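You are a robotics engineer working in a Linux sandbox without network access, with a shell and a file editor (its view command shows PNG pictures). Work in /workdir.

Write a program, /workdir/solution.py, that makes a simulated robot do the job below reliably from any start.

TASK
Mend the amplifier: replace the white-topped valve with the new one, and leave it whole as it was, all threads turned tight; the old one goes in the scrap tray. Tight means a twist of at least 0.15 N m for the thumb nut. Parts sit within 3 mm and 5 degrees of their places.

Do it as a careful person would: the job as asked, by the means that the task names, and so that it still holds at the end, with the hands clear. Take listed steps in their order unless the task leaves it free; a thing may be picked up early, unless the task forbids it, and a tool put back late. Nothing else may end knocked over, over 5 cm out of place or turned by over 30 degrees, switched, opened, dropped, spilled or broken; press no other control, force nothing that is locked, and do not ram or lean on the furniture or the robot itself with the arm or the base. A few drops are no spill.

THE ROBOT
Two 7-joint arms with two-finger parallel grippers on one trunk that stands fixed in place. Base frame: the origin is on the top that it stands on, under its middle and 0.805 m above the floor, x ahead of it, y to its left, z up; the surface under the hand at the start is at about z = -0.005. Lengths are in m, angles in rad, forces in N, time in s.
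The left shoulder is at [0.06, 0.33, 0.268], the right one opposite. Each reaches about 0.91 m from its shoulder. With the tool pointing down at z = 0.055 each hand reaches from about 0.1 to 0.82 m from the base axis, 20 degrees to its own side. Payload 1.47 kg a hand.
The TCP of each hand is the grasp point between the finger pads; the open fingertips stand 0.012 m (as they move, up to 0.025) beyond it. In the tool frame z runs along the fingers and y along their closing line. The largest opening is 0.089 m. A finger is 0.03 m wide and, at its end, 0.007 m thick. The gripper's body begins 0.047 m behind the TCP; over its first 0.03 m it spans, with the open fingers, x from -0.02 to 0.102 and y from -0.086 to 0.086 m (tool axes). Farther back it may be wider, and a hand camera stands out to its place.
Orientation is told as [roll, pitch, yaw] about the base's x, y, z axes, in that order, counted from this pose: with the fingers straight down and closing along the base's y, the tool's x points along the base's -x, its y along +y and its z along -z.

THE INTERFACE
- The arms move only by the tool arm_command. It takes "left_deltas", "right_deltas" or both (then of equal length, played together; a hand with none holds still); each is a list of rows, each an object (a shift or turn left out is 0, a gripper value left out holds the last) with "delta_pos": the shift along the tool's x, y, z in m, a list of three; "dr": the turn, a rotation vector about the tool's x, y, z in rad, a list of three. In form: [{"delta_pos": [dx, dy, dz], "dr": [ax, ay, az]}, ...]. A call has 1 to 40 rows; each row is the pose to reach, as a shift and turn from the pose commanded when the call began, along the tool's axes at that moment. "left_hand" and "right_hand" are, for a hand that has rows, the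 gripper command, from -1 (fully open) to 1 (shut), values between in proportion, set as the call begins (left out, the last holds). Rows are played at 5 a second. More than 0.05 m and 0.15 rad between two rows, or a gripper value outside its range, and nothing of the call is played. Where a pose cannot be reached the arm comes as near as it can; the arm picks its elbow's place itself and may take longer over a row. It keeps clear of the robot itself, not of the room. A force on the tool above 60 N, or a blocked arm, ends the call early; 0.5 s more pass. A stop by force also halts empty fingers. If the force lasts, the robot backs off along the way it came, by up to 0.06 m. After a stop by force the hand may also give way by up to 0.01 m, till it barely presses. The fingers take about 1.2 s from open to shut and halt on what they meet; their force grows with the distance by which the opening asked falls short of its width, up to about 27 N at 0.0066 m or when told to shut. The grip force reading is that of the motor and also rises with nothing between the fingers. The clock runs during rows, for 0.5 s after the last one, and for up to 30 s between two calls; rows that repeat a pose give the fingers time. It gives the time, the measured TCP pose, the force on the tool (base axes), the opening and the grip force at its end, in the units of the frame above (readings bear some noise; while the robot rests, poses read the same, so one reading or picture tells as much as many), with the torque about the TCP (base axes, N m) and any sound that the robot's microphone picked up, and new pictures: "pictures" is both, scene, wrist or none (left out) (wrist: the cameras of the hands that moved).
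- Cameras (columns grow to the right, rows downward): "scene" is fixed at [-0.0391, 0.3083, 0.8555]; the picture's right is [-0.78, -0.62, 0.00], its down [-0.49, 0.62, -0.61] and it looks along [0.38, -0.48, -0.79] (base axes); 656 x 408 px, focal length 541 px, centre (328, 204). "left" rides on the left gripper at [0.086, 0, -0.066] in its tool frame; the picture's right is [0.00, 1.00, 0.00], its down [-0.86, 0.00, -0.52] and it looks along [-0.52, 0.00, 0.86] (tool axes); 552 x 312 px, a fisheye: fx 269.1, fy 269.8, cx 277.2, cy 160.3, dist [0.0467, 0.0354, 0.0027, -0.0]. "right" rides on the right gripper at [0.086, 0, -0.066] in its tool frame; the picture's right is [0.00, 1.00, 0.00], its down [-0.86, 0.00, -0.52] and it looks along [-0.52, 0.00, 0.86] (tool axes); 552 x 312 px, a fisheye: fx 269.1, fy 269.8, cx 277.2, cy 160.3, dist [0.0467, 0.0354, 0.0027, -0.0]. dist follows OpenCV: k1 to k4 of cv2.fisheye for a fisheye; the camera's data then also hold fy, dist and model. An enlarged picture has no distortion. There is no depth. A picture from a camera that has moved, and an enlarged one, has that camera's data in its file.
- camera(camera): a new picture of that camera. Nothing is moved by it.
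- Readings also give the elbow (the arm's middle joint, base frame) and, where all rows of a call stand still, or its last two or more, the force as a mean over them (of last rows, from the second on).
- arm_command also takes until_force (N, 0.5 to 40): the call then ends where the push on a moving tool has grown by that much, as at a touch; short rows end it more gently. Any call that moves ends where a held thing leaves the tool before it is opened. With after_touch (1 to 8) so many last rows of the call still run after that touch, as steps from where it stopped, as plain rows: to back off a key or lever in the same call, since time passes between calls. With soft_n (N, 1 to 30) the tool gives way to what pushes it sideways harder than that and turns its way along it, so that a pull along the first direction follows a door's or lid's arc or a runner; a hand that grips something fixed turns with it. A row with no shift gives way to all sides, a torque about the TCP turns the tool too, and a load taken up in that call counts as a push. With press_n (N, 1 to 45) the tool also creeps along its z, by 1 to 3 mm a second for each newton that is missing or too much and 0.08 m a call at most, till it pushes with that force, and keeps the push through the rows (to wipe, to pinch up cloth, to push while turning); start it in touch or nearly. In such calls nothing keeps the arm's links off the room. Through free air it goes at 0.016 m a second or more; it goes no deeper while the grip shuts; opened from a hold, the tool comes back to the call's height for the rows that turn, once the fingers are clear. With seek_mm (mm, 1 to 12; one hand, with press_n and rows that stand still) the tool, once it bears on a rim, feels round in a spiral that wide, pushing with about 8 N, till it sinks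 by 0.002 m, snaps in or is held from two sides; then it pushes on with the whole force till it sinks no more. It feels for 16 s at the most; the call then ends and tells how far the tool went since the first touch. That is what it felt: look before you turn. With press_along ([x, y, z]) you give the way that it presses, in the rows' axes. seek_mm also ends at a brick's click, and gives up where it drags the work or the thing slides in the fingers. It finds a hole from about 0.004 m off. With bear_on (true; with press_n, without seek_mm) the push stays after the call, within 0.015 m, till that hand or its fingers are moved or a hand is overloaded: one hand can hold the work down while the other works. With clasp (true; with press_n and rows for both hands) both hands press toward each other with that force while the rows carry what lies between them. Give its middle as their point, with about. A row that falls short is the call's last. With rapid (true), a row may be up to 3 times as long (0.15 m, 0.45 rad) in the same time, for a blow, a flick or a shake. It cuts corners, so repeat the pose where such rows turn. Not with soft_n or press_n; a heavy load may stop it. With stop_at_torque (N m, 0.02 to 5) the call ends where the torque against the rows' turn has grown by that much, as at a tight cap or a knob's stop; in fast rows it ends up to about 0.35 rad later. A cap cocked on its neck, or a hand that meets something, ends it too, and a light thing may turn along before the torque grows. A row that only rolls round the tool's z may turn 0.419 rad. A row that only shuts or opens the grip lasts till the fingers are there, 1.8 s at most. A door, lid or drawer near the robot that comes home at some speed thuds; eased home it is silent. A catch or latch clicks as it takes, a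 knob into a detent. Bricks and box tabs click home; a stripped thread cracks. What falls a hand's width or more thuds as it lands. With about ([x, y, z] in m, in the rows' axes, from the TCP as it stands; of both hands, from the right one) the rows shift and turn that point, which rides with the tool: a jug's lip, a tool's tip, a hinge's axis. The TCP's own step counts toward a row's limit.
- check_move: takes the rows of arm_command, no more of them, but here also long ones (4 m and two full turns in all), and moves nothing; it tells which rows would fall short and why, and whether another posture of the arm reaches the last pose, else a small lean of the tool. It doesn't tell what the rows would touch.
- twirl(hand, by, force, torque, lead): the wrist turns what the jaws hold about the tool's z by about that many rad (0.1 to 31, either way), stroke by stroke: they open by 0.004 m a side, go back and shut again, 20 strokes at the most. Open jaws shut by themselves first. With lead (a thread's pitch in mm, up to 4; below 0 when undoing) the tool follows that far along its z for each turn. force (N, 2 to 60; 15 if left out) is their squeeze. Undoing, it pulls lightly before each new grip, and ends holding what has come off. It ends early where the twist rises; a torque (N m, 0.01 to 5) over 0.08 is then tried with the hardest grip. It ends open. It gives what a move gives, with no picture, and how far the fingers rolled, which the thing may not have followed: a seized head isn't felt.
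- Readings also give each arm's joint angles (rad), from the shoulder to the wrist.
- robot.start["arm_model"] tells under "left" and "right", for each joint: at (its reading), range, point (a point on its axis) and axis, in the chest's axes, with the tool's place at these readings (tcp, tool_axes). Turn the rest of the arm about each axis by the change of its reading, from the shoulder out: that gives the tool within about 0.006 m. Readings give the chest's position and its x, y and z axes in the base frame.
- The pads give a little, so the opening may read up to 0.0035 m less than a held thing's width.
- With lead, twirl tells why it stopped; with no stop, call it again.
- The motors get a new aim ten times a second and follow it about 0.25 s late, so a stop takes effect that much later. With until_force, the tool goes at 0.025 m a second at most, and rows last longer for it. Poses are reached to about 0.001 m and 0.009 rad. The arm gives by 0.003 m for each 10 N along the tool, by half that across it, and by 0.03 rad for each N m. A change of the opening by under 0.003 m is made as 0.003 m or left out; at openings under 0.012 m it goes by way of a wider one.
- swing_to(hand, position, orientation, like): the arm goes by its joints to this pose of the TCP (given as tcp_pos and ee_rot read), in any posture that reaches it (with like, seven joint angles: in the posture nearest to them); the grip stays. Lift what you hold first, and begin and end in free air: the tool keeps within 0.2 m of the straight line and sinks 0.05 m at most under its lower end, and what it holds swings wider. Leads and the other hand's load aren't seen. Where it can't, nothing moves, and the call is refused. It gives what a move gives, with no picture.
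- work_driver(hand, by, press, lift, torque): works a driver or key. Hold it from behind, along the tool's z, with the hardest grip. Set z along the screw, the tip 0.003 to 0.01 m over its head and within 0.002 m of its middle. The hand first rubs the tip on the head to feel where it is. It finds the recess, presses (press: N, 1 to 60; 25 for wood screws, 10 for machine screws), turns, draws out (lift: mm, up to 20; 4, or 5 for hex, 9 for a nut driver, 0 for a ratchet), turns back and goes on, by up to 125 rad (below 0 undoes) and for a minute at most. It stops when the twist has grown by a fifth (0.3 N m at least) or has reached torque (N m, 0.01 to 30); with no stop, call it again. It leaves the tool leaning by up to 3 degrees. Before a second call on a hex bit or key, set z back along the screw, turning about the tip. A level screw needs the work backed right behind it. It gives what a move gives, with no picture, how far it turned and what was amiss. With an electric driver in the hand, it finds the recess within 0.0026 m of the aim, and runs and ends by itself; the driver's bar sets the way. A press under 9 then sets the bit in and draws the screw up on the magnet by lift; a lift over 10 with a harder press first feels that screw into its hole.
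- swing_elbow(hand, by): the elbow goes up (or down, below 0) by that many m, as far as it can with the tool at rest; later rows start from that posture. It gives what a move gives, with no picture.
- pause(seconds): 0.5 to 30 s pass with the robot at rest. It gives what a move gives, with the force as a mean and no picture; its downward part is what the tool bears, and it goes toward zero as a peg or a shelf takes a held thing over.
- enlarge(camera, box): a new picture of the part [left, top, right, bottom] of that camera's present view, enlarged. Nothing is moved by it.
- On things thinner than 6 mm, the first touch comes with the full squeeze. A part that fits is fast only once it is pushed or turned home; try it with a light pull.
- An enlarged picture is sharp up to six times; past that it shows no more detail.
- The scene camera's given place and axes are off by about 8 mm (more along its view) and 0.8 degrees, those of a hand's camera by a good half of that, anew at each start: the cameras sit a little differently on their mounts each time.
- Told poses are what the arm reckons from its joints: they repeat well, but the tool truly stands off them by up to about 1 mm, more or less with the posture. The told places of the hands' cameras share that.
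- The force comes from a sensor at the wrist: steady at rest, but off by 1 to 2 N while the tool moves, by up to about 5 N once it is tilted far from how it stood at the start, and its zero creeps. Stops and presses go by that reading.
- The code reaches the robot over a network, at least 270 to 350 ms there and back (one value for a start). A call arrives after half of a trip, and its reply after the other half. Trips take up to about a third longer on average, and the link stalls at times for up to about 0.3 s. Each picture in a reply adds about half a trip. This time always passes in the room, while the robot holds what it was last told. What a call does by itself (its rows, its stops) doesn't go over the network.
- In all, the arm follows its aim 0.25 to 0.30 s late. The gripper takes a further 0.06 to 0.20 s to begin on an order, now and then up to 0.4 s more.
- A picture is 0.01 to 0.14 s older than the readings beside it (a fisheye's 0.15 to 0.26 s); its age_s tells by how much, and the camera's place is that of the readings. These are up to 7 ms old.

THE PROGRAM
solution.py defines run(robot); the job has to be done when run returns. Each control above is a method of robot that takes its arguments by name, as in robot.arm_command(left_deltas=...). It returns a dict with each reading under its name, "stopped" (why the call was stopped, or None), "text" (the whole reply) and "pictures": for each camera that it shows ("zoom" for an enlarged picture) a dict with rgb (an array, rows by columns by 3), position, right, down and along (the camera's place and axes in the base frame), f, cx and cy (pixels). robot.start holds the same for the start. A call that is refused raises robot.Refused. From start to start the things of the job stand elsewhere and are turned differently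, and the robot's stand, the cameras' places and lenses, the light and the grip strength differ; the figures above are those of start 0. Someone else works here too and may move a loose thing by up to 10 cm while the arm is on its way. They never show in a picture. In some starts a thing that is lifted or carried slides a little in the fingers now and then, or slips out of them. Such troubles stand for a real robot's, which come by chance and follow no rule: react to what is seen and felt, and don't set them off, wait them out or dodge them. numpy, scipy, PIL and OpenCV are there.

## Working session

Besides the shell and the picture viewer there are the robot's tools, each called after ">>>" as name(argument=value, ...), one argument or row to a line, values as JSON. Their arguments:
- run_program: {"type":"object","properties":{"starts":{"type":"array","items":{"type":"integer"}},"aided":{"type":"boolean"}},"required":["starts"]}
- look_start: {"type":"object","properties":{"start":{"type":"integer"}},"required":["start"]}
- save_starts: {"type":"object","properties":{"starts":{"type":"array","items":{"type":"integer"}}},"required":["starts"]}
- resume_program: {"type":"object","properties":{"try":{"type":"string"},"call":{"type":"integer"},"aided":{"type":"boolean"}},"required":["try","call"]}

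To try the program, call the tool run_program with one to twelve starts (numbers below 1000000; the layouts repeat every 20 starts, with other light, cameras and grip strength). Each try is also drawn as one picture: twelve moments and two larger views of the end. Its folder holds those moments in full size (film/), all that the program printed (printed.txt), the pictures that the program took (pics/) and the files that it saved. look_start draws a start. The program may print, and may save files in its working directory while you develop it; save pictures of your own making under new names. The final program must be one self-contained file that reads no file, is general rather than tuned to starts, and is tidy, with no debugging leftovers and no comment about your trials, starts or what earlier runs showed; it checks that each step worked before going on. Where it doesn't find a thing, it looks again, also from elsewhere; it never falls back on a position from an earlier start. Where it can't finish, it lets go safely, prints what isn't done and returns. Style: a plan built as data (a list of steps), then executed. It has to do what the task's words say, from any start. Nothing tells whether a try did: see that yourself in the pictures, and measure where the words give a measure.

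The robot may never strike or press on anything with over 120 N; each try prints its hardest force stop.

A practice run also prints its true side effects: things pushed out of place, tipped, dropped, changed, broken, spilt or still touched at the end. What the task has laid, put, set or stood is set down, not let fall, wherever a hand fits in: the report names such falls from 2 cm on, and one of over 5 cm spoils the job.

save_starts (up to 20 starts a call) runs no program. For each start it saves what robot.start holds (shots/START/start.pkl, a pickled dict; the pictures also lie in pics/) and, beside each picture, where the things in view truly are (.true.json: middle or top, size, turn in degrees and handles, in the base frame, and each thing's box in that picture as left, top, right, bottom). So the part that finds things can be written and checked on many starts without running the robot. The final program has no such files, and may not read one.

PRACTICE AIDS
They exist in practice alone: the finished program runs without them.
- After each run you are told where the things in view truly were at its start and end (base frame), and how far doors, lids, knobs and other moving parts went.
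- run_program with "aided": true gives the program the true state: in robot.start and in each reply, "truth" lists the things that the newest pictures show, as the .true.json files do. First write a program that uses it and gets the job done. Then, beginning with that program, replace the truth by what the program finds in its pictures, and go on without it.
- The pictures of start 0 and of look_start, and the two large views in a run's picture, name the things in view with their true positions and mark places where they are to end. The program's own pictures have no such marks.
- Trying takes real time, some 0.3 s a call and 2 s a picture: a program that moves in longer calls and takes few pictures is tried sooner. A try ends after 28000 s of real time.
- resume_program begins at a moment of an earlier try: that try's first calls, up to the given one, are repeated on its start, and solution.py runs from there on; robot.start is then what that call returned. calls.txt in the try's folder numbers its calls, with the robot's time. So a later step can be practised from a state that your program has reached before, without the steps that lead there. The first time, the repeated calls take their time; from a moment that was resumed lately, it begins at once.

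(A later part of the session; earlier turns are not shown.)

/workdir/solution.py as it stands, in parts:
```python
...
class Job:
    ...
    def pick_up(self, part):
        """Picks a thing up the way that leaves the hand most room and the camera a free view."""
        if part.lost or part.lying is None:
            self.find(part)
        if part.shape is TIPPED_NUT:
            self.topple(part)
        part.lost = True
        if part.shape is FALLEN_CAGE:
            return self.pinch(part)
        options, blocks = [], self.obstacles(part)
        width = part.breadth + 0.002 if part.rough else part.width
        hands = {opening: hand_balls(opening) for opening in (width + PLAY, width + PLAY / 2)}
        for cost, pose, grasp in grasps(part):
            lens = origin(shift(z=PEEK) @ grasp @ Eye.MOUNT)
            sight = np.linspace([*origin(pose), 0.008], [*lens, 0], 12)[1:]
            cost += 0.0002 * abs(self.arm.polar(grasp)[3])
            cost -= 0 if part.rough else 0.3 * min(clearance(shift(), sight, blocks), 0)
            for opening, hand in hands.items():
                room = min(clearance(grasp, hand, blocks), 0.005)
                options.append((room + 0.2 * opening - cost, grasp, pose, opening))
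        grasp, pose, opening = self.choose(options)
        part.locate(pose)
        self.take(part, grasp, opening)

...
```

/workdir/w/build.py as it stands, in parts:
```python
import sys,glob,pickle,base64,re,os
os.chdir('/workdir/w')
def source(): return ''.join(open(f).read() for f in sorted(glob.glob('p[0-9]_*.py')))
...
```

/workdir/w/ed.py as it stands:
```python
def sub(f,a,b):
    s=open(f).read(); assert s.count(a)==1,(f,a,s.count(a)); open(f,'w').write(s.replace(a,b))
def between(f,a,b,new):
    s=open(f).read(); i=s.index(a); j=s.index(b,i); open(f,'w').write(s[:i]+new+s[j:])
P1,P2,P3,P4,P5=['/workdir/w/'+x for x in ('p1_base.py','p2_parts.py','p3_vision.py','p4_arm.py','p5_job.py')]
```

```bash
cd /workdir/w && cat > /tmp/e.py <<'EOF'
import sys; sys.path.insert(0,'/workdir/w')
from ed import *
sub(P5,"options.append((room + 0.2 * opening - cost, grasp, pose, opening))","options.append((room + min(room, 0.001) + 0.2 * opening - cost, grasp, pose, opening))")
EOF
python3 /tmp/e.py; cd ..; python3 w/build.py final=1 && python3 w/lint.py; grep -n "#D\|note(\|overlay\|truth\|open(" solution.py; grep -n "#" solution.py | cut -c1-150 | head -80
```

```text
1614 lines
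unused def run
undefined []
longest 110 over110 0
31:# ---------------------------------------------------------------------------------- geometry
34:FLIP = np.diag([-1.0, 1.0, -1.0, 1.0])      # the tool pointing down, at yaw 0
92:# An outline is an array of edge points, each row a position and the edge's direction there.
129:# ----------------------------------------------------------------------- the parts' measures
131:STUD_Y = 0.082                              # the studs stand this far to either side
135:LEVELS = (0, CHASSIS_TOP, 0.095, CAGE_TOP)  # of what a loose thing may come to lie on
136:CLEAR = 0.17                                # over the mat, for all that passes over the amplifier
139:STAND = (-0.035, -0.195, 0.02)              # the top of a wooden ring on the mat
141:GRILLE = shift(-0.027, 0, -0.0455) @ turn(y=-QUARTER)   # the cage's side, in the frame of its top
142:PINCH = 0.0505                              # from the cage's end to the far side of its fourth slat
144:# A valve's frame is in its middle, with y towards its top.
151:# What the hand has to keep off, as (x, y, half x, half y, top, rounding) in the amplifier's frame.
155:    (0.072, -0.074, 0.017, 0.027, 0.091, 0), (0.072, -0.074, 0.026, 0.018, 0.082, 0),  # transformers
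157:    (0.072, -0.006, 0, 0, 0.1, 0.0145),                                                # capacitor
161:    SHELF, (0.39, 0, 0.2, 1, 0.11, 0)]                                                 # and what is under it
162:BAY = (0.03, 0.215, 0.04, 0.05, 0.03, 0)     # kept free for the valves
204:    edges: object                           # its outline, or what gives that for a lens' place
205:    half: tuple                             # of its extent in x and y
206:    twist: float                            # how far it turns either way until it looks the same
207:    hint: float                             # the share of its outline that is worth a closer look
208:    proof: float                            # the share that has to be seen from close by
209:    hidden: float = 0.0                     # how much of that the fingers may hide
210:    cell: float = 0.0005                    # the grain at which it is matched
211:    colours: tuple = ()                     # (point, test of its colour, how much that speaks for it)
212:    hold: float = 0.0                       # the y at which it is best held
213:    height: float = 0.0                     # of its frame over what it lies on
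250:    grip: float = 0.0                       # of the TCP over its top
251:    seat: np.ndarray = None                 # where it belongs, in the amplifier's frame
252:    parking: np.ndarray = None              # where it waits, likewise
253:    way: tuple = ()                         # where it passes from the one to the other
254:    lying: np.ndarray = None                # where it was last known to be, while it is off
256:    breadth: float = None                   # as seen from above, while it may lie on any side
257:    swapped: bool = False                   # whether its frame has come to lie in it end for end
306:# ------------------------------------------------------------------------------------ seeing
508:        self.error = np.zeros(6)            # of the camera on its mount
509:        self.sag = np.zeros(2)              # of the hand, about the base's x and y
510:        self.view = None                    # the latest
536:        propped = 0.1 * (loose and shape in CAGES)      # a cage may rest on something with one edge
539:        if shape is STUD:                               # one rim of its chamfer may be taken for the other
570:# ------------------------------------------------------------------------------------ moving
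573:NEAREST, FARTHEST = 0.265, 0.62             # from the shoulder, for the upright hand at ease
574:GIVE = 0.00025                              # m for each newton that the arm pushes with, at the least
575:WRIST = 0.27                                # behind the TCP
576:FINGERTIP = 0.0243                          # beyond the TCP, with the fingers nearly shut
611:        self.sense = 1 if side == 'left' else -1        # the arms are mirror images
633:        wound = 0.2 * self.sense * self.joints[6]       # a half turn counts to the wrist's present side
762:# ----------------------------------------------------------------------------------- the job
764:LOOKOUT = 0.27                              # over the mat, for the TCP while it searches
765:PEEK = 0.045                                # over a grasp, for the last look
766:ACROSS = turn(z=QUARTER) @ FLIP             # fingers across a part's length, camera over its hole
767:ALONG = turn(z=np.pi) @ FLIP                # fingers closing along it
768:PLAY = 0.014                                # how much wider than a part the fingers open
769:HOVER = 0.0015                              # of the fingers over what a valve lies on
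770:STROKE = 2.25                               # the wrist turns a nut between -STROKE and STROKE
771:LEAD = PITCH * STROKE / np.pi               # how far a nut goes in one stroke
772:TIGHT = 0.24                                # N m, with a margin over the 0.15 asked
773:LEAN = np.radians(62)                       # of the hand that takes a lying valve to plug it in
826:        self.amp = shift(0.3, 0, MAT_Z)     # until it has been found
828:        self.bar_tint = None                # its hue and purity
829:        self.bar_hole = None                # whether its upper side shows a hole in the middle
830:        self.load = None                    # the part that the left hand carries
831:        self.held = None                    # its pose in the tool's frame
832:        self.foiled = []                    # tool poses at which the hand has met something
834:    # ---- getting about
902:    # ---- the amplifier
975:    # ---- loose things
1215:        if part.shape is CAGE and part.rough:           # the forearm will lie low over the amplifier
1305:    # ---- cage and bar
1359:    # ---- thumb nuts
1445:    # ---- valves
```

```bash
cd /workdir && sed -i 's/0.05, 0.03, 0)     # kept free/0.05, 0.03, 0)    # kept free/' w/p2_parts.py && python3 w/build.py final=1 && python3 w/lint.py && cp solution.py w/final_c.py && mkdir -p w/bak7 && cp w/p[0-9]_*.py w/bak7/
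```

```text
1614 lines
unused def run
undefined []
longest 110 over110 0
```

>>> run_program(
  starts=[400,401,402,403,404,405,406,407,408,409],
)

```text
start 400: the program ran to its end; ended at 1328 s after 604 calls; force stops 0; side effects: none; picture: runs/055_start400/film.png
truly, at the start (base frame, m): valve cage middle [0.309, 0.062, 0.092], turned -90.0 degrees; new valve middle [0.182, 0.006, 0.014], turned -75.0 degrees; thumb nut middle [0.309, 0.144, 0.145], turned 70.0 degrees; thumb nut middle [0.308, -0.02, 0.144], turned -90.0 degrees; scrap tray top [0.266, -0.227, 0.008], turned 77.0 degrees; fret file middle [0.563, 0.024, 0.482], turned -83.0 degrees; guitar slide middle [0.575, 0.181, 0.505], turned -91.0 degrees; guitar slide middle [0.576, 0.239, 0.505], turned -88.0 degrees; rosewood fingerboard blank middle [0.642, -0.008, 0.481], turned -86.0 degrees; amplifier middle [0.339, 0.062, 0.076], turned -90.0 degrees; guitar slide middle [0.574, 0.301, 0.505], turned -88.0 degrees; guitar slide middle [0.636, 0.18, 0.505], turned -92.0 degrees; guitar slide middle [0.635, 0.238, 0.505], turned -90.0 degrees; amplifier leaflet middle [0.543, -0.048, 0.138], turned -94.0 degrees; guitar slide middle [0.576, 0.36, 0.505], turned -92.0 degrees; amplifier board middle [0.293, 0.052, 0.009], turned -90.0 degrees
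truly, at the end (base frame, m): valve cage middle [0.309, 0.062, 0.092], turned -90.0 degrees; new valve middle [0.309, 0.062, 0.083], turned 178.0 degrees; thumb nut middle [0.309, 0.144, 0.144], turned -12.0 degrees; thumb nut middle [0.308, -0.02, 0.144], turned -128.0 degrees; white-topped valve middle [0.262, -0.227, 0.018], turned -23.0 degrees; scrap tray top [0.266, -0.227, 0.008], turned 77.0 degrees; guitar slide middle [0.576, 0.239, 0.505], turned -88.0 degrees; guitar slide middle [0.574, 0.301, 0.505], turned -88.0 degrees; guitar slide middle [0.575, 0.181, 0.505], turned -91.0 degrees; guitar slide middle [0.576, 0.36, 0.505], turned -92.0 degrees; fret file middle [0.563, 0.024, 0.482], turned -83.0 degrees; guitar slide middle [0.635, 0.238, 0.505], turned -90.0 degrees; guitar slide middle [0.635, 0.3, 0.505], turned -92.0 degrees; guitar slide middle [0.636, 0.18, 0.505], turned -92.0 degrees; amplifier middle [0.339, 0.062, 0.076], turned -90.0 degrees; guitar slide middle [0.634, 0.36, 0.505], turned -87.0 degrees
truly, parts that move: bench tuner switch turns from 0 (shut) to 50 (open) degrees: -0 at the start, -0 to -0 on the way, -0 at the end; battery tester test button slides from 0 (shut) to 4 (open) mm: -0 at the start, -0 to -0 on the way, -0 at the end; cloths drawer slides from 0 (shut) to 336 (open) mm: 50.4 at the start, 50.4 to 50.4 on the way, 50.4 at the end; height gauge switch turns from 0 (shut) to 50 (open) degrees: -0 at the start, -0 to -0 on the way, -0 at the end; height gauge slider slides from 0 (shut) to 58 (open) mm: 0 at the start, 0 to 0 on the way, 0 at the end; coil meter range dial turns from 0 (shut) to 140 (open) degrees: 37.6 at the start, 37.6 to 37.6 on the way, 37.6 at the end
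The amplifier is mended and the old valve is in the scrap tray.

start 401: the program ran to its end; ended at 1562 s after 715 calls; force stops 0; side effects: none; picture: runs/055_start401/film.png
truly, at the start (base frame, m): valve cage middle [0.335, 0.024, 0.093], turned -96.0 degrees; preamp valve middle [0.34, 0.068, 0.077], turned -96.0 degrees; mains valve middle [0.33, -0.02, 0.081], turned -96.0 degrees; new valve middle [0.298, -0.14, 0.015], turned 52.0 degrees; thumb nut middle [0.344, 0.105, 0.145], turned -96.0 degrees; thumb nut middle [0.326, -0.058, 0.145], turned -96.0 degrees; white-topped valve middle [0.335, 0.024, 0.084], turned -96.0 degrees; scrap tray top [0.316, -0.281, 0.008], turned -96.0 degrees; fret rubber middle [0.541, -0.271, 0.488], turned -93.0 degrees; guitar slide middle [0.613, 0.114, 0.505], turned -97.0 degrees; fret file middle [0.585, -0.023, 0.483], turned -109.0 degrees; amplifier middle [0.365, 0.02, 0.077], turned -96.0 degrees; guitar slide middle [0.673, 0.107, 0.505], turned -98.0 degrees; punch stand middle [0.617, -0.376, 0.501], turned 83.0 degrees; amplifier leaflet middle [0.55, -0.135, 0.139], turned -103.0 degrees; scrap tray middle [0.316, -0.281, 0.017], turned -96.0 degrees
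truly, at the end (base frame, m): valve cage middle [0.336, 0.024, 0.093], turned -96.0 degrees; preamp valve middle [0.341, 0.068, 0.077], turned -96.0 degrees; mains valve middle [0.331, -0.02, 0.081], turned -96.0 degrees; new valve middle [0.336, 0.024, 0.083], turned 173.0 degrees; thumb nut middle [0.345, 0.105, 0.145], turned 83.0 degrees; thumb nut middle [0.327, -0.058, 0.145], turned -147.0 degrees; white-topped valve middle [0.318, -0.279, 0.019], turned -16.0 degrees; scrap tray top [0.317, -0.281, 0.008], turned -96.0 degrees; guitar slide middle [0.613, 0.114, 0.505], turned -97.0 degrees; amplifier middle [0.366, 0.021, 0.077], turned -96.0 degrees; fret file middle [0.585, -0.023, 0.483], turned -109.0 degrees; fret rubber middle [0.541, -0.271, 0.488], turned -93.0 degrees; punch stand middle [0.617, -0.376, 0.501], turned 83.0 degrees; felt polishing block middle [0.221, -0.406, 0.013], turned -96.0 degrees; bench tuner switch middle [0.572, 0.274, 0.04], turned to -0.0 degrees (shut 0.0, open 50.0); guitar slide middle [0.673, 0.107, 0.505], turned -98.0 degrees
truly, parts that move: bench tuner switch turns from 0 (shut) to 50 (open) degrees: -0 at the start, -0 to -0 on the way, -0 at the end; battery tester test button slides from 0 (shut) to 4 (open) mm: -0 at the start, -0 to -0 on the way, -0 at the end; height gauge switch turns from 0 (shut) to 50 (open) degrees: -0 at the start, -0 to -0 on the way, -0 at the end; height gauge slider slides from 0 (shut) to 58 (open) mm: 0 at the start, 0 to 0 on the way, 0 at the end
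Setback while trying to put the cage on: what was held slipped out
The amplifier is mended and the old valve is in the scrap tray.

start 402: the program ran to its end; ended at 1324 s after 593 calls; force stops 0; side effects: none; picture: runs/055_start402/film.png
truly, at the start (base frame, m): valve cage middle [0.299, 0.121, 0.092], turned -92.0 degrees; preamp valve middle [0.301, 0.165, 0.076], turned -92.0 degrees; mains valve middle [0.298, 0.078, 0.08], turned -92.0 degrees; new valve middle [0.318, -0.04, 0.014], turned 81.0 degrees; thumb nut middle [0.302, 0.203, 0.144], turned -92.0 degrees; thumb nut middle [0.297, 0.04, 0.145], turned 117.0 degrees; white-topped valve middle [0.299, 0.121, 0.083], turned -92.0 degrees; scrap tray top [0.234, -0.164, 0.008], turned -94.0 degrees; fret file middle [0.548, 0.07, 0.482], turned -92.0 degrees; amplifier leaflet middle [0.528, 0.008, 0.138], turned -96.0 degrees; amplifier middle [0.329, 0.121, 0.076], turned -92.0 degrees; amplifier board middle [0.284, 0.112, 0.009], turned -92.0 degrees; scrap tray middle [0.234, -0.164, 0.016], turned -94.0 degrees; open wax tin middle [0.383, -0.321, 0.005], turned -92.0 degrees; bench tuner switch middle [0.514, 0.391, 0.039], turned to -0.0 degrees (shut 0.0, open 50.0); felt polishing block middle [0.223, -0.317, 0.013], turned -92.0 degrees
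truly, at the end (base frame, m): valve cage middle [0.3, 0.121, 0.092], turned -92.0 degrees; preamp valve middle [0.3, 0.166, 0.076], turned -92.0 degrees; mains valve middle [0.298, 0.078, 0.08], turned -92.0 degrees; new valve middle [0.299, 0.122, 0.083], turned -153.0 degrees; thumb nut middle [0.301, 0.204, 0.144], turned 68.0 degrees; thumb nut middle [0.297, 0.04, 0.144], turned 132.0 degrees; white-topped valve middle [0.232, -0.16, 0.018], turned -174.0 degrees; scrap tray top [0.234, -0.164, 0.008], turned -94.0 degrees; fret file middle [0.548, 0.07, 0.482], turned -92.0 degrees; amplifier middle [0.329, 0.121, 0.076], turned -92.0 degrees; amplifier board middle [0.284, 0.112, 0.009], turned -92.0 degrees; bench tuner switch middle [0.514, 0.391, 0.039], turned to -0.0 degrees (shut 0.0, open 50.0); amplifier leaflet middle [0.528, 0.008, 0.138], turned -96.0 degrees
truly, parts that move: bench tuner switch turns from 0 (shut) to 50 (open) degrees: -0 at the start, -0 to -0 on the way, -0 at the end; battery tester test button slides from 0 (shut) to 4 (open) mm: -0 at the start, -0 to -0 on the way, -0 at the end; height gauge switch turns from 0 (shut) to 50 (open) degrees: -0 at the start, -0 to -0 on the way, -0 at the end; height gauge slider slides from 0 (shut) to 58 (open) mm: 0 at the start, 0 to 0 on the way, 0 at the end
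The amplifier is mended and the old valve is in the scrap tray.

start 403: the program ran to its end; ended at 1291 s after 596 calls; force stops 0; side effects: none; picture: runs/055_start403/film.png
truly, at the start (base frame, m): valve cage middle [0.357, 0.126, 0.09], turned -93.0 degrees; new valve middle [0.215, -0.069, 0.012], turned -8.0 degrees; thumb nut middle [0.362, 0.208, 0.143], turned 1.0 degrees; thumb nut middle [0.353, 0.044, 0.144], turned 177.0 degrees; scrap tray top [0.356, -0.18, 0.006], turned -93.0 degrees; guitar slide middle [0.632, 0.289, 0.503], turned -91.0 degrees; amplifier middle [0.387, 0.124, 0.074], turned -93.0 degrees; amplifier board middle [0.342, 0.116, 0.007], turned -93.0 degrees; amplifier leaflet middle [0.597, -0.001, 0.136], turned -100.0 degrees; scrap tray middle [0.356, -0.18, 0.014], turned -93.0 degrees
truly, at the end (base frame, m): valve cage middle [0.358, 0.126, 0.09], turned -93.0 degrees; new valve middle [0.358, 0.125, 0.081], turned -153.0 degrees; thumb nut middle [0.362, 0.207, 0.142], turned -9.0 degrees; thumb nut middle [0.353, 0.043, 0.142], turned -84.0 degrees; white-topped valve middle [0.355, -0.175, 0.016], turned 167.0 degrees; scrap tray top [0.356, -0.18, 0.006], turned -93.0 degrees; amplifier middle [0.388, 0.124, 0.074], turned -93.0 degrees; amplifier board middle [0.342, 0.116, 0.007], turned -93.0 degrees; bench tuner switch middle [0.579, 0.389, 0.037], turned to -0.0 degrees (shut 0.0, open 50.0)
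truly, parts that move: bench tuner switch turns from 0 (shut) to 50 (open) degrees: -0 at the start, -0 to -0 on the way, -0 at the end; battery tester test button slides from 0 (shut) to 4 (open) mm: -0 at the start, -0 to -0 on the way, -0 at the end; cloths drawer slides from 0 (shut) to 336 (open) mm: 56.5 at the start, 56.5 to 56.5 on the way, 56.5 at the end; height gauge switch turns from 0 (shut) to 50 (open) degrees: -0 at the start, -0 to -0 on the way, -0 at the end; height gauge slider slides from 0 (shut) to 58 (open) mm: 0 at the start, 0 to 0 on the way, 0 at the end; strings drawer slides from 0 (shut) to 336 (open) mm: 57.7 at the start, 57.7 to 57.7 on the way, 57.7 at the end
The amplifier is mended and the old valve is in the scrap tray.

start 404: the program ran to its end; ended at 1289 s after 598 calls; force stops 0; side effects: none; picture: runs/055_start404/film.png
truly, at the start (base frame, m): valve cage middle [0.329, 0.146, 0.091], turned -96.0 degrees; preamp valve middle [0.333, 0.189, 0.075], turned -96.0 degrees; mains valve middle [0.324, 0.102, 0.079], turned -96.0 degrees; new valve middle [0.211, 0.003, 0.013], turned 55.0 degrees; thumb nut middle [0.337, 0.227, 0.144], turned -72.0 degrees; thumb nut middle [0.32, 0.064, 0.143], turned 22.0 degrees; white-topped valve middle [0.329, 0.146, 0.082], turned -96.0 degrees; scrap tray top [0.311, -0.159, 0.006], turned -96.0 degrees; guitar slide middle [0.612, 0.295, 0.503], turned -94.0 degrees; amplifier middle [0.358, 0.142, 0.075], turned -96.0 degrees; guitar slide middle [0.678, 0.35, 0.503], turned -98.0 degrees; guitar slide middle [0.682, 0.409, 0.503], turned -93.0 degrees; amplifier board middle [0.313, 0.137, 0.008], turned -96.0 degrees; amplifier leaflet middle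 [0.58, 0.0, 0.137], turned -95.0 degrees; bench tuner switch middle [0.564, 0.397, 0.038], turned to -0.0 degrees (shut 0.0, open 50.0); scrap tray middle [0.311, -0.159, 0.015], turned -96.0 degrees
truly, at the end (base frame, m): valve cage middle [0.329, 0.145, 0.091], turned -96.0 degrees; preamp valve middle [0.334, 0.189, 0.075], turned -96.0 degrees; mains valve middle [0.325, 0.101, 0.079], turned -96.0 degrees; new valve middle [0.329, 0.145, 0.081], turned 173.0 degrees; thumb nut middle [0.338, 0.227, 0.143], turned -78.0 degrees; thumb nut middle [0.32, 0.064, 0.143], turned -73.0 degrees; white-topped valve middle [0.315, -0.157, 0.017], turned 164.0 degrees; scrap tray top [0.312, -0.16, 0.006], turned -96.0 degrees; amplifier middle [0.359, 0.142, 0.075], turned -96.0 degrees; amplifier board middle [0.313, 0.137, 0.008], turned -96.0 degrees; bench tuner switch middle [0.564, 0.397, 0.038], turned to -0.0 degrees (shut 0.0, open 50.0)
truly, parts that move: bench tuner switch turns from 0 (shut) to 50 (open) degrees: -0 at the start, -0 to -0 on the way, -0 at the end; battery tester test button slides from 0 (shut) to 4 (open) mm: -0 at the start, -0 to -0 on the way, -0 at the end; height gauge switch turns from 0 (shut) to 50 (open) degrees: -0 at the start, -0 to -0 on the way, -0 at the end; height gauge slider slides from 0 (shut) to 58 (open) mm: 0 at the start, 0 to 0 on the way, 0 at the end
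The amplifier is mended and the old valve is in the scrap tray.

start 405: the program ran to its end; ended at 1453 s after 661 calls; force stops 0; side effects: none; picture: runs/055_start405/film.png
truly, at the start (base frame, m): 
truly, at the end (base frame, m): valve cage middle [0.307, 0.136, 0.088], turned -96.0 degrees; preamp valve middle [0.312, 0.18, 0.072], turned -96.0 degrees; mains valve middle [0.302, 0.093, 0.076], turned -96.0 degrees; new valve middle [0.307, 0.137, 0.079], turned 173.0 degrees; thumb nut middle [0.316, 0.218, 0.14], turned 57.0 degrees; thumb nut middle [0.299, 0.055, 0.14], turned 68.0 degrees; white-topped valve middle [0.227, -0.138, 0.014], turned 169.0 degrees; scrap tray top [0.227, -0.143, 0.004], turned 169.0 degrees; guitar slide middle [0.584, 0.228, 0.501], turned -97.0 degrees; guitar slide middle [0.59, 0.286, 0.501], turned -94.0 degrees; fret file middle [0.543, 0.026, 0.478], turned -107.0 degrees; guitar slide middle [0.594, 0.348, 0.501], turned -93.0 degrees; amplifier middle [0.337, 0.134, 0.072], turned -96.0 degrees; guitar slide middle [0.602, 0.406, 0.501], turned -97.0 degrees; guitar slide middle [0.644, 0.222, 0.501], turned -97.0 degrees; guitar slide middle [0.649, 0.28, 0.501], turned -96.0 degrees
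truly, parts that move: bench tuner switch turns from 0 (shut) to 50 (open) degrees: -0 at the start, -0 to -0 on the way, -0 at the end; battery tester test button slides from 0 (shut) to 4 (open) mm: -0 at the start, -0 to -0 on the way, -0 at the end; height gauge switch turns from 0 (shut) to 50 (open) degrees: -0 at the start, -0 to -0 on the way, -0 at the end; height gauge slider slides from 0 (shut) to 58 (open) mm: 0 at the start, 0 to 0 on the way, 0 at the end
Setback while trying to take the cage off: what was held slipped out
Setback while trying to put the cage on: what was held slipped out
The amplifier is mended and the old valve is in the scrap tray.

start 406: the program ran to its end; ended at 1244 s after 584 calls; force stops 0; side effects: none; picture: runs/055_start406/film.png
truly, at the start (base frame, m): valve cage middle [0.315, 0.054, 0.092], turned -87.0 degrees; new valve middle [0.264, -0.206, 0.014], turned 72.0 degrees; thumb nut middle [0.31, 0.136, 0.146], turned -147.0 degrees; thumb nut middle [0.319, -0.028, 0.145], turned -109.0 degrees; scrap tray top [0.368, -0.199, 0.008], turned -47.0 degrees; fret file middle [0.569, 0.011, 0.482], turned -90.0 degrees; guitar slide middle [0.574, 0.189, 0.505], turned -87.0 degrees; guitar slide middle [0.571, 0.247, 0.505], turned -85.0 degrees; fret rubber middle [0.568, -0.255, 0.487], turned -75.0 degrees; guitar slide middle [0.565, 0.309, 0.505], turned -84.0 degrees; guitar slide middle [0.634, 0.192, 0.505], turned -88.0 degrees; guitar slide middle [0.629, 0.25, 0.505], turned -87.0 degrees; guitar slide middle [0.564, 0.368, 0.505], turned -88.0 degrees; rosewood fingerboard blank middle [0.658, 0.01, 0.481], turned -82.0 degrees; guitar slide middle [0.626, 0.312, 0.505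], turned -88.0 degrees; punch stand middle [0.66, -0.302, 0.501], turned 81.0 degrees
truly, at the end (base frame, m): valve cage middle [0.316, 0.053, 0.092], turned -87.0 degrees; new valve middle [0.316, 0.054, 0.083], turned -148.0 degrees; thumb nut middle [0.311, 0.136, 0.144], turned -30.0 degrees; thumb nut middle [0.32, -0.028, 0.144], turned -57.0 degrees; white-topped valve middle [0.369, -0.2, 0.018], turned -27.0 degrees; scrap tray top [0.37, -0.2, 0.008], turned -47.0 degrees; guitar slide middle [0.571, 0.247, 0.505], turned -85.0 degrees; guitar slide middle [0.565, 0.309, 0.505], turned -84.0 degrees; guitar slide middle [0.574, 0.189, 0.505], turned -87.0 degrees; guitar slide middle [0.564, 0.368, 0.505], turned -88.0 degrees; guitar slide middle [0.559, 0.428, 0.505], turned -88.0 degrees; fret file middle [0.569, 0.011, 0.482], turned -90.0 degrees; guitar slide middle [0.629, 0.25, 0.505], turned -87.0 degrees; guitar slide middle [0.626, 0.312, 0.505], turned -88.0 degrees; guitar slide middle [0.634, 0.192, 0.505], turned -88.0 degrees; guitar slide middle [0.622, 0.371, 0.505], turned -84.0 degrees
truly, parts that move: bench tuner switch turns from 0 (shut) to 50 (open) degrees: -0 at the start, -0 to -0 on the way, -0 at the end; battery tester test button slides from 0 (shut) to 4 (open) mm: -0 at the start, -0 to -0 on the way, -0 at the end; cloths drawer slides from 0 (shut) to 336 (open) mm: 0 at the start, 0 to 0 on the way, 0 at the end; height gauge switch turns from 0 (shut) to 50 (open) degrees: -0 at the start, -0 to -0 on the way, -0 at the end; height gauge slider slides from 0 (shut) to 58 (open) mm: 0 at the start, 0 to 0 on the way, 0 at the end
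The amplifier is mended and the old valve is in the scrap tray.

start 407: the program ran to its end; ended at 1314 s after 629 calls; force stops 0; side effects: none; picture: runs/055_start407/film.png
truly, at the start (base frame, m): valve cage middle [0.323, 0.1, 0.093], turned -85.0 degrees; new valve middle [0.379, -0.086, 0.015], turned 50.0 degrees; thumb nut middle [0.316, 0.182, 0.146], turned 163.0 degrees; thumb nut middle [0.33, 0.018, 0.147], turned -146.0 degrees; scrap tray top [0.214, -0.071, 0.009], turned 164.0 degrees; punch stand middle [0.673, -0.197, 0.502], turned 101.0 degrees; amplifier middle [0.353, 0.103, 0.077], turned -85.0 degrees; amplifier leaflet middle [0.585, 0.009, 0.139], turned -92.0 degrees; scrap tray middle [0.214, -0.071, 0.017], turned 164.0 degrees; amplifier board middle [0.309, 0.089, 0.01], turned -85.0 degrees; bench tuner switch middle [0.505, 0.392, 0.04], turned to -0.0 degrees (shut 0.0, open 50.0); open wax tin middle [0.456, -0.33, 0.006], turned 95.0 degrees; felt polishing block middle [0.296, -0.344, 0.014], turned -85.0 degrees
truly, at the end (base frame, m): valve cage middle [0.324, 0.1, 0.093], turned -85.0 degrees; new valve middle [0.323, 0.1, 0.084], turned -175.0 degrees; thumb nut middle [0.316, 0.182, 0.145], turned 81.0 degrees; thumb nut middle [0.331, 0.018, 0.145], turned -35.0 degrees; white-topped valve middle [0.211, -0.069, 0.019], turned -36.0 degrees; scrap tray top [0.215, -0.071, 0.009], turned 164.0 degrees; amplifier middle [0.353, 0.103, 0.077], turned -85.0 degrees; amplifier board middle [0.309, 0.089, 0.01], turned -85.0 degrees; bench tuner switch middle [0.505, 0.392, 0.04], turned to -0.0 degrees (shut 0.0, open 50.0); felt polishing block middle [0.296, -0.344, 0.014], turned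 -85.0 degrees
truly, parts that move: bench tuner switch turns from 0 (shut) to 50 (open) degrees: -0 at the start, -0 to -0 on the way, -0 at the end; battery tester test button slides from 0 (shut) to 4 (open) mm: -0 at the start, -0 to -0 on the way, -0 at the end; cloths drawer slides from 0 (shut) to 336 (open) mm: 26.6 at the start, 26.6 to 26.6 on the way, 26.6 at the end; height gauge switch turns from 0 (shut) to 50 (open) degrees: -0 at the start, -0 to -0 on the way, -0 at the end; height gauge slider slides from 0 (shut) to 58 (open) mm: 0 at the start, 0 to 0 on the way, 0 at the end; strings drawer slides from 0 (shut) to 336 (open) mm: 0 at the start, 0 to 0 on the way, 0 at the end
The amplifier is mended and the old valve is in the scrap tray.

start 408: the program ran to its end; ended at 1355 s after 618 calls; force stops 0; side effects: none; picture: runs/055_start408/film.png
truly, at the start (base frame, m): valve cage middle [0.318, 0.103, 0.09], turned -83.0 degrees; preamp valve middle [0.313, 0.147, 0.074], turned -83.0 degrees; mains valve middle [0.323, 0.06, 0.078], turned -83.0 degrees; new valve middle [0.222, -0.003, 0.012], turned 47.0 degrees; thumb nut middle [0.308, 0.185, 0.143], turned -8.0 degrees; thumb nut middle [0.327, 0.022, 0.142], turned -83.0 degrees; white-topped valve middle [0.318, 0.103, 0.081], turned -83.0 degrees; scrap tray top [0.368, -0.198, 0.005], turned -83.0 degrees; fret file middle [0.571, 0.109, 0.48], turned -78.0 degrees; fret rubber middle [0.604, -0.131, 0.487], turned -77.0 degrees; guitar slide middle [0.551, 0.374, 0.502], turned -80.0 degrees; rosewood fingerboard blank middle [0.659, 0.073, 0.478], turned -83.0 degrees; punch stand middle [0.693, -0.21, 0.498], turned 101.0 degrees; pin punch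 middle [0.689, -0.19, 0.545], turned 101.0 degrees; amplifier leaflet middle [0.595, 0.04, 0.136], turned -80.0 degrees; scrap tray middle [0.368, -0.198, 0.014], turned -83.0 degrees
truly, at the end (base frame, m): valve cage middle [0.319, 0.105, 0.09], turned -83.0 degrees; new valve middle [0.318, 0.104, 0.081], turned -145.0 degrees; thumb nut middle [0.309, 0.186, 0.142], turned 10.0 degrees; thumb nut middle [0.328, 0.023, 0.142], turned 91.0 degrees; white-topped valve middle [0.368, -0.198, 0.016], turned -23.0 degrees; scrap tray top [0.369, -0.197, 0.005], turned -83.0 degrees; guitar slide middle [0.568, 0.255, 0.502], turned -84.0 degrees; guitar slide middle [0.561, 0.312, 0.502], turned -81.0 degrees; fret file middle [0.571, 0.109, 0.48], turned -78.0 degrees; guitar slide middle [0.551, 0.374, 0.502], turned -80.0 degrees; guitar slide middle [0.546, 0.432, 0.502], turned -85.0 degrees; amplifier middle [0.348, 0.108, 0.074], turned -83.0 degrees; guitar slide middle [0.613, 0.38, 0.502], turned -85.0 degrees; guitar slide middle [0.538, 0.492, 0.502], turned -84.0 degrees; guitar slide middle [0.604, 0.439, 0.502], turned -80.0 degrees; amplifier board middle [0.305, 0.093, 0.007], turned -83.0 degrees
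truly, parts that move: bench tuner switch turns from 0 (shut) to 50 (open) degrees: -0 at the start, -0 to -0 on the way, -0 at the end; battery tester test button slides from 0 (shut) to 4 (open) mm: -0 at the start, -0 to -0 on the way, -0 at the end; height gauge switch turns from 0 (shut) to 50 (open) degrees: -0 at the start, -0 to -0 on the way, -0 at the end; height gauge slider slides from 0 (shut) to 58 (open) mm: 0 at the start, 0 to 0 on the way, 0 at the end
Setback while trying to set the left nut on: what was held slipped out
The amplifier is mended and the old valve is in the scrap tray.

start 409: the program ran to its end; ended at 1379 s after 612 calls; force stops 0; side effects: none; picture: runs/055_start409/film.png
truly, at the start (base frame, m): valve cage middle [0.323, 0.083, 0.096], turned -88.0 degrees; new valve middle [0.25, -0.111, 0.018], turned -13.0 degrees; thumb nut middle [0.32, 0.165, 0.149], turned 77.0 degrees; thumb nut middle [0.327, 0.001, 0.148], turned -88.0 degrees; scrap tray top [0.315, -0.211, 0.012], turned 95.0 degrees; fret file middle [0.584, 0.026, 0.486], turned -89.0 degrees; amplifier middle [0.353, 0.085, 0.08], turned -88.0 degrees; rosewood fingerboard blank middle [0.656, 0.067, 0.485], turned -81.0 degrees; amplifier leaflet middle [0.566, 0.001, 0.142], turned -94.0 degrees; amplifier board middle [0.309, 0.073, 0.013], turned -88.0 degrees; scrap tray middle [0.315, -0.211, 0.02], turned 95.0 degrees; bench tuner switch middle [0.519, 0.367, 0.043], turned to -0.0 degrees (shut 0.0, open 50.0); felt polishing block middle [0.277, -0.359, 0.017], turned -88.0 degrees; open wax tin middle [0.437, -0.352, 0.009], turned 92.0 degrees
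truly, at the end (base frame, m): valve cage middle [0.324, 0.084, 0.096], turned -88.0 degrees; new valve middle [0.323, 0.084, 0.087], turned -149.0 degrees; thumb nut middle [0.32, 0.165, 0.148], turned 2.0 degrees; thumb nut middle [0.326, 0.002, 0.148], turned 89.0 degrees; white-topped valve middle [0.312, -0.212, 0.022], turned -24.0 degrees; scrap tray top [0.315, -0.211, 0.012], turned 95.0 degrees; fret file middle [0.584, 0.026, 0.486], turned -89.0 degrees; amplifier middle [0.353, 0.085, 0.08], turned -88.0 degrees; amplifier board middle [0.309, 0.073, 0.013], turned -88.0 degrees; bench tuner switch middle [0.519, 0.367, 0.043], turned to -0.0 degrees (shut 0.0, open 50.0); rosewood fingerboard blank middle [0.656, 0.067, 0.485], turned -81.0 degrees; felt polishing block middle [0.277, -0.359, 0.017], turned -88.0 degrees; amplifier leaflet middle [0.566, 0.001, 0.142], turned -94.0 degrees
truly, parts that move: bench tuner switch turns from 0 (shut) to 50 (open) degrees: -0 at the start, -0 to -0 on the way, -0 at the end; battery tester test button slides from 0 (shut) to 4 (open) mm: -0 at the start, -0 to -0 on the way, -0 at the end; height gauge switch turns from 0 (shut) to 50 (open) degrees: -0 at the start, -0 to -0 on the way, -0 at the end; height gauge slider slides from 0 (shut) to 58 (open) mm: 0 at the start, 0 to 0 on the way, 0 at the end; coil meter range dial turns from 0 (shut) to 140 (open) degrees: 112.3 at the start, 112.3 to 112.3 on the way, 112.3 at the end
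The amplifier is mended and the old valve is in the scrap tray.
```

```bash
cd /workdir && cmp solution.py w/final_c.py && echo same && wc -l solution.py && ls runs | tail -12 && ls runs/055_start405
```

```text
same
1614 solution.py
054_start391
054_start399
055_start400
055_start401
055_start402
055_start403
055_start404
055_start405
055_start406
055_start407
055_start408
055_start409
calls.txt
film
film.png
pics
printed.txt
solution.py
```

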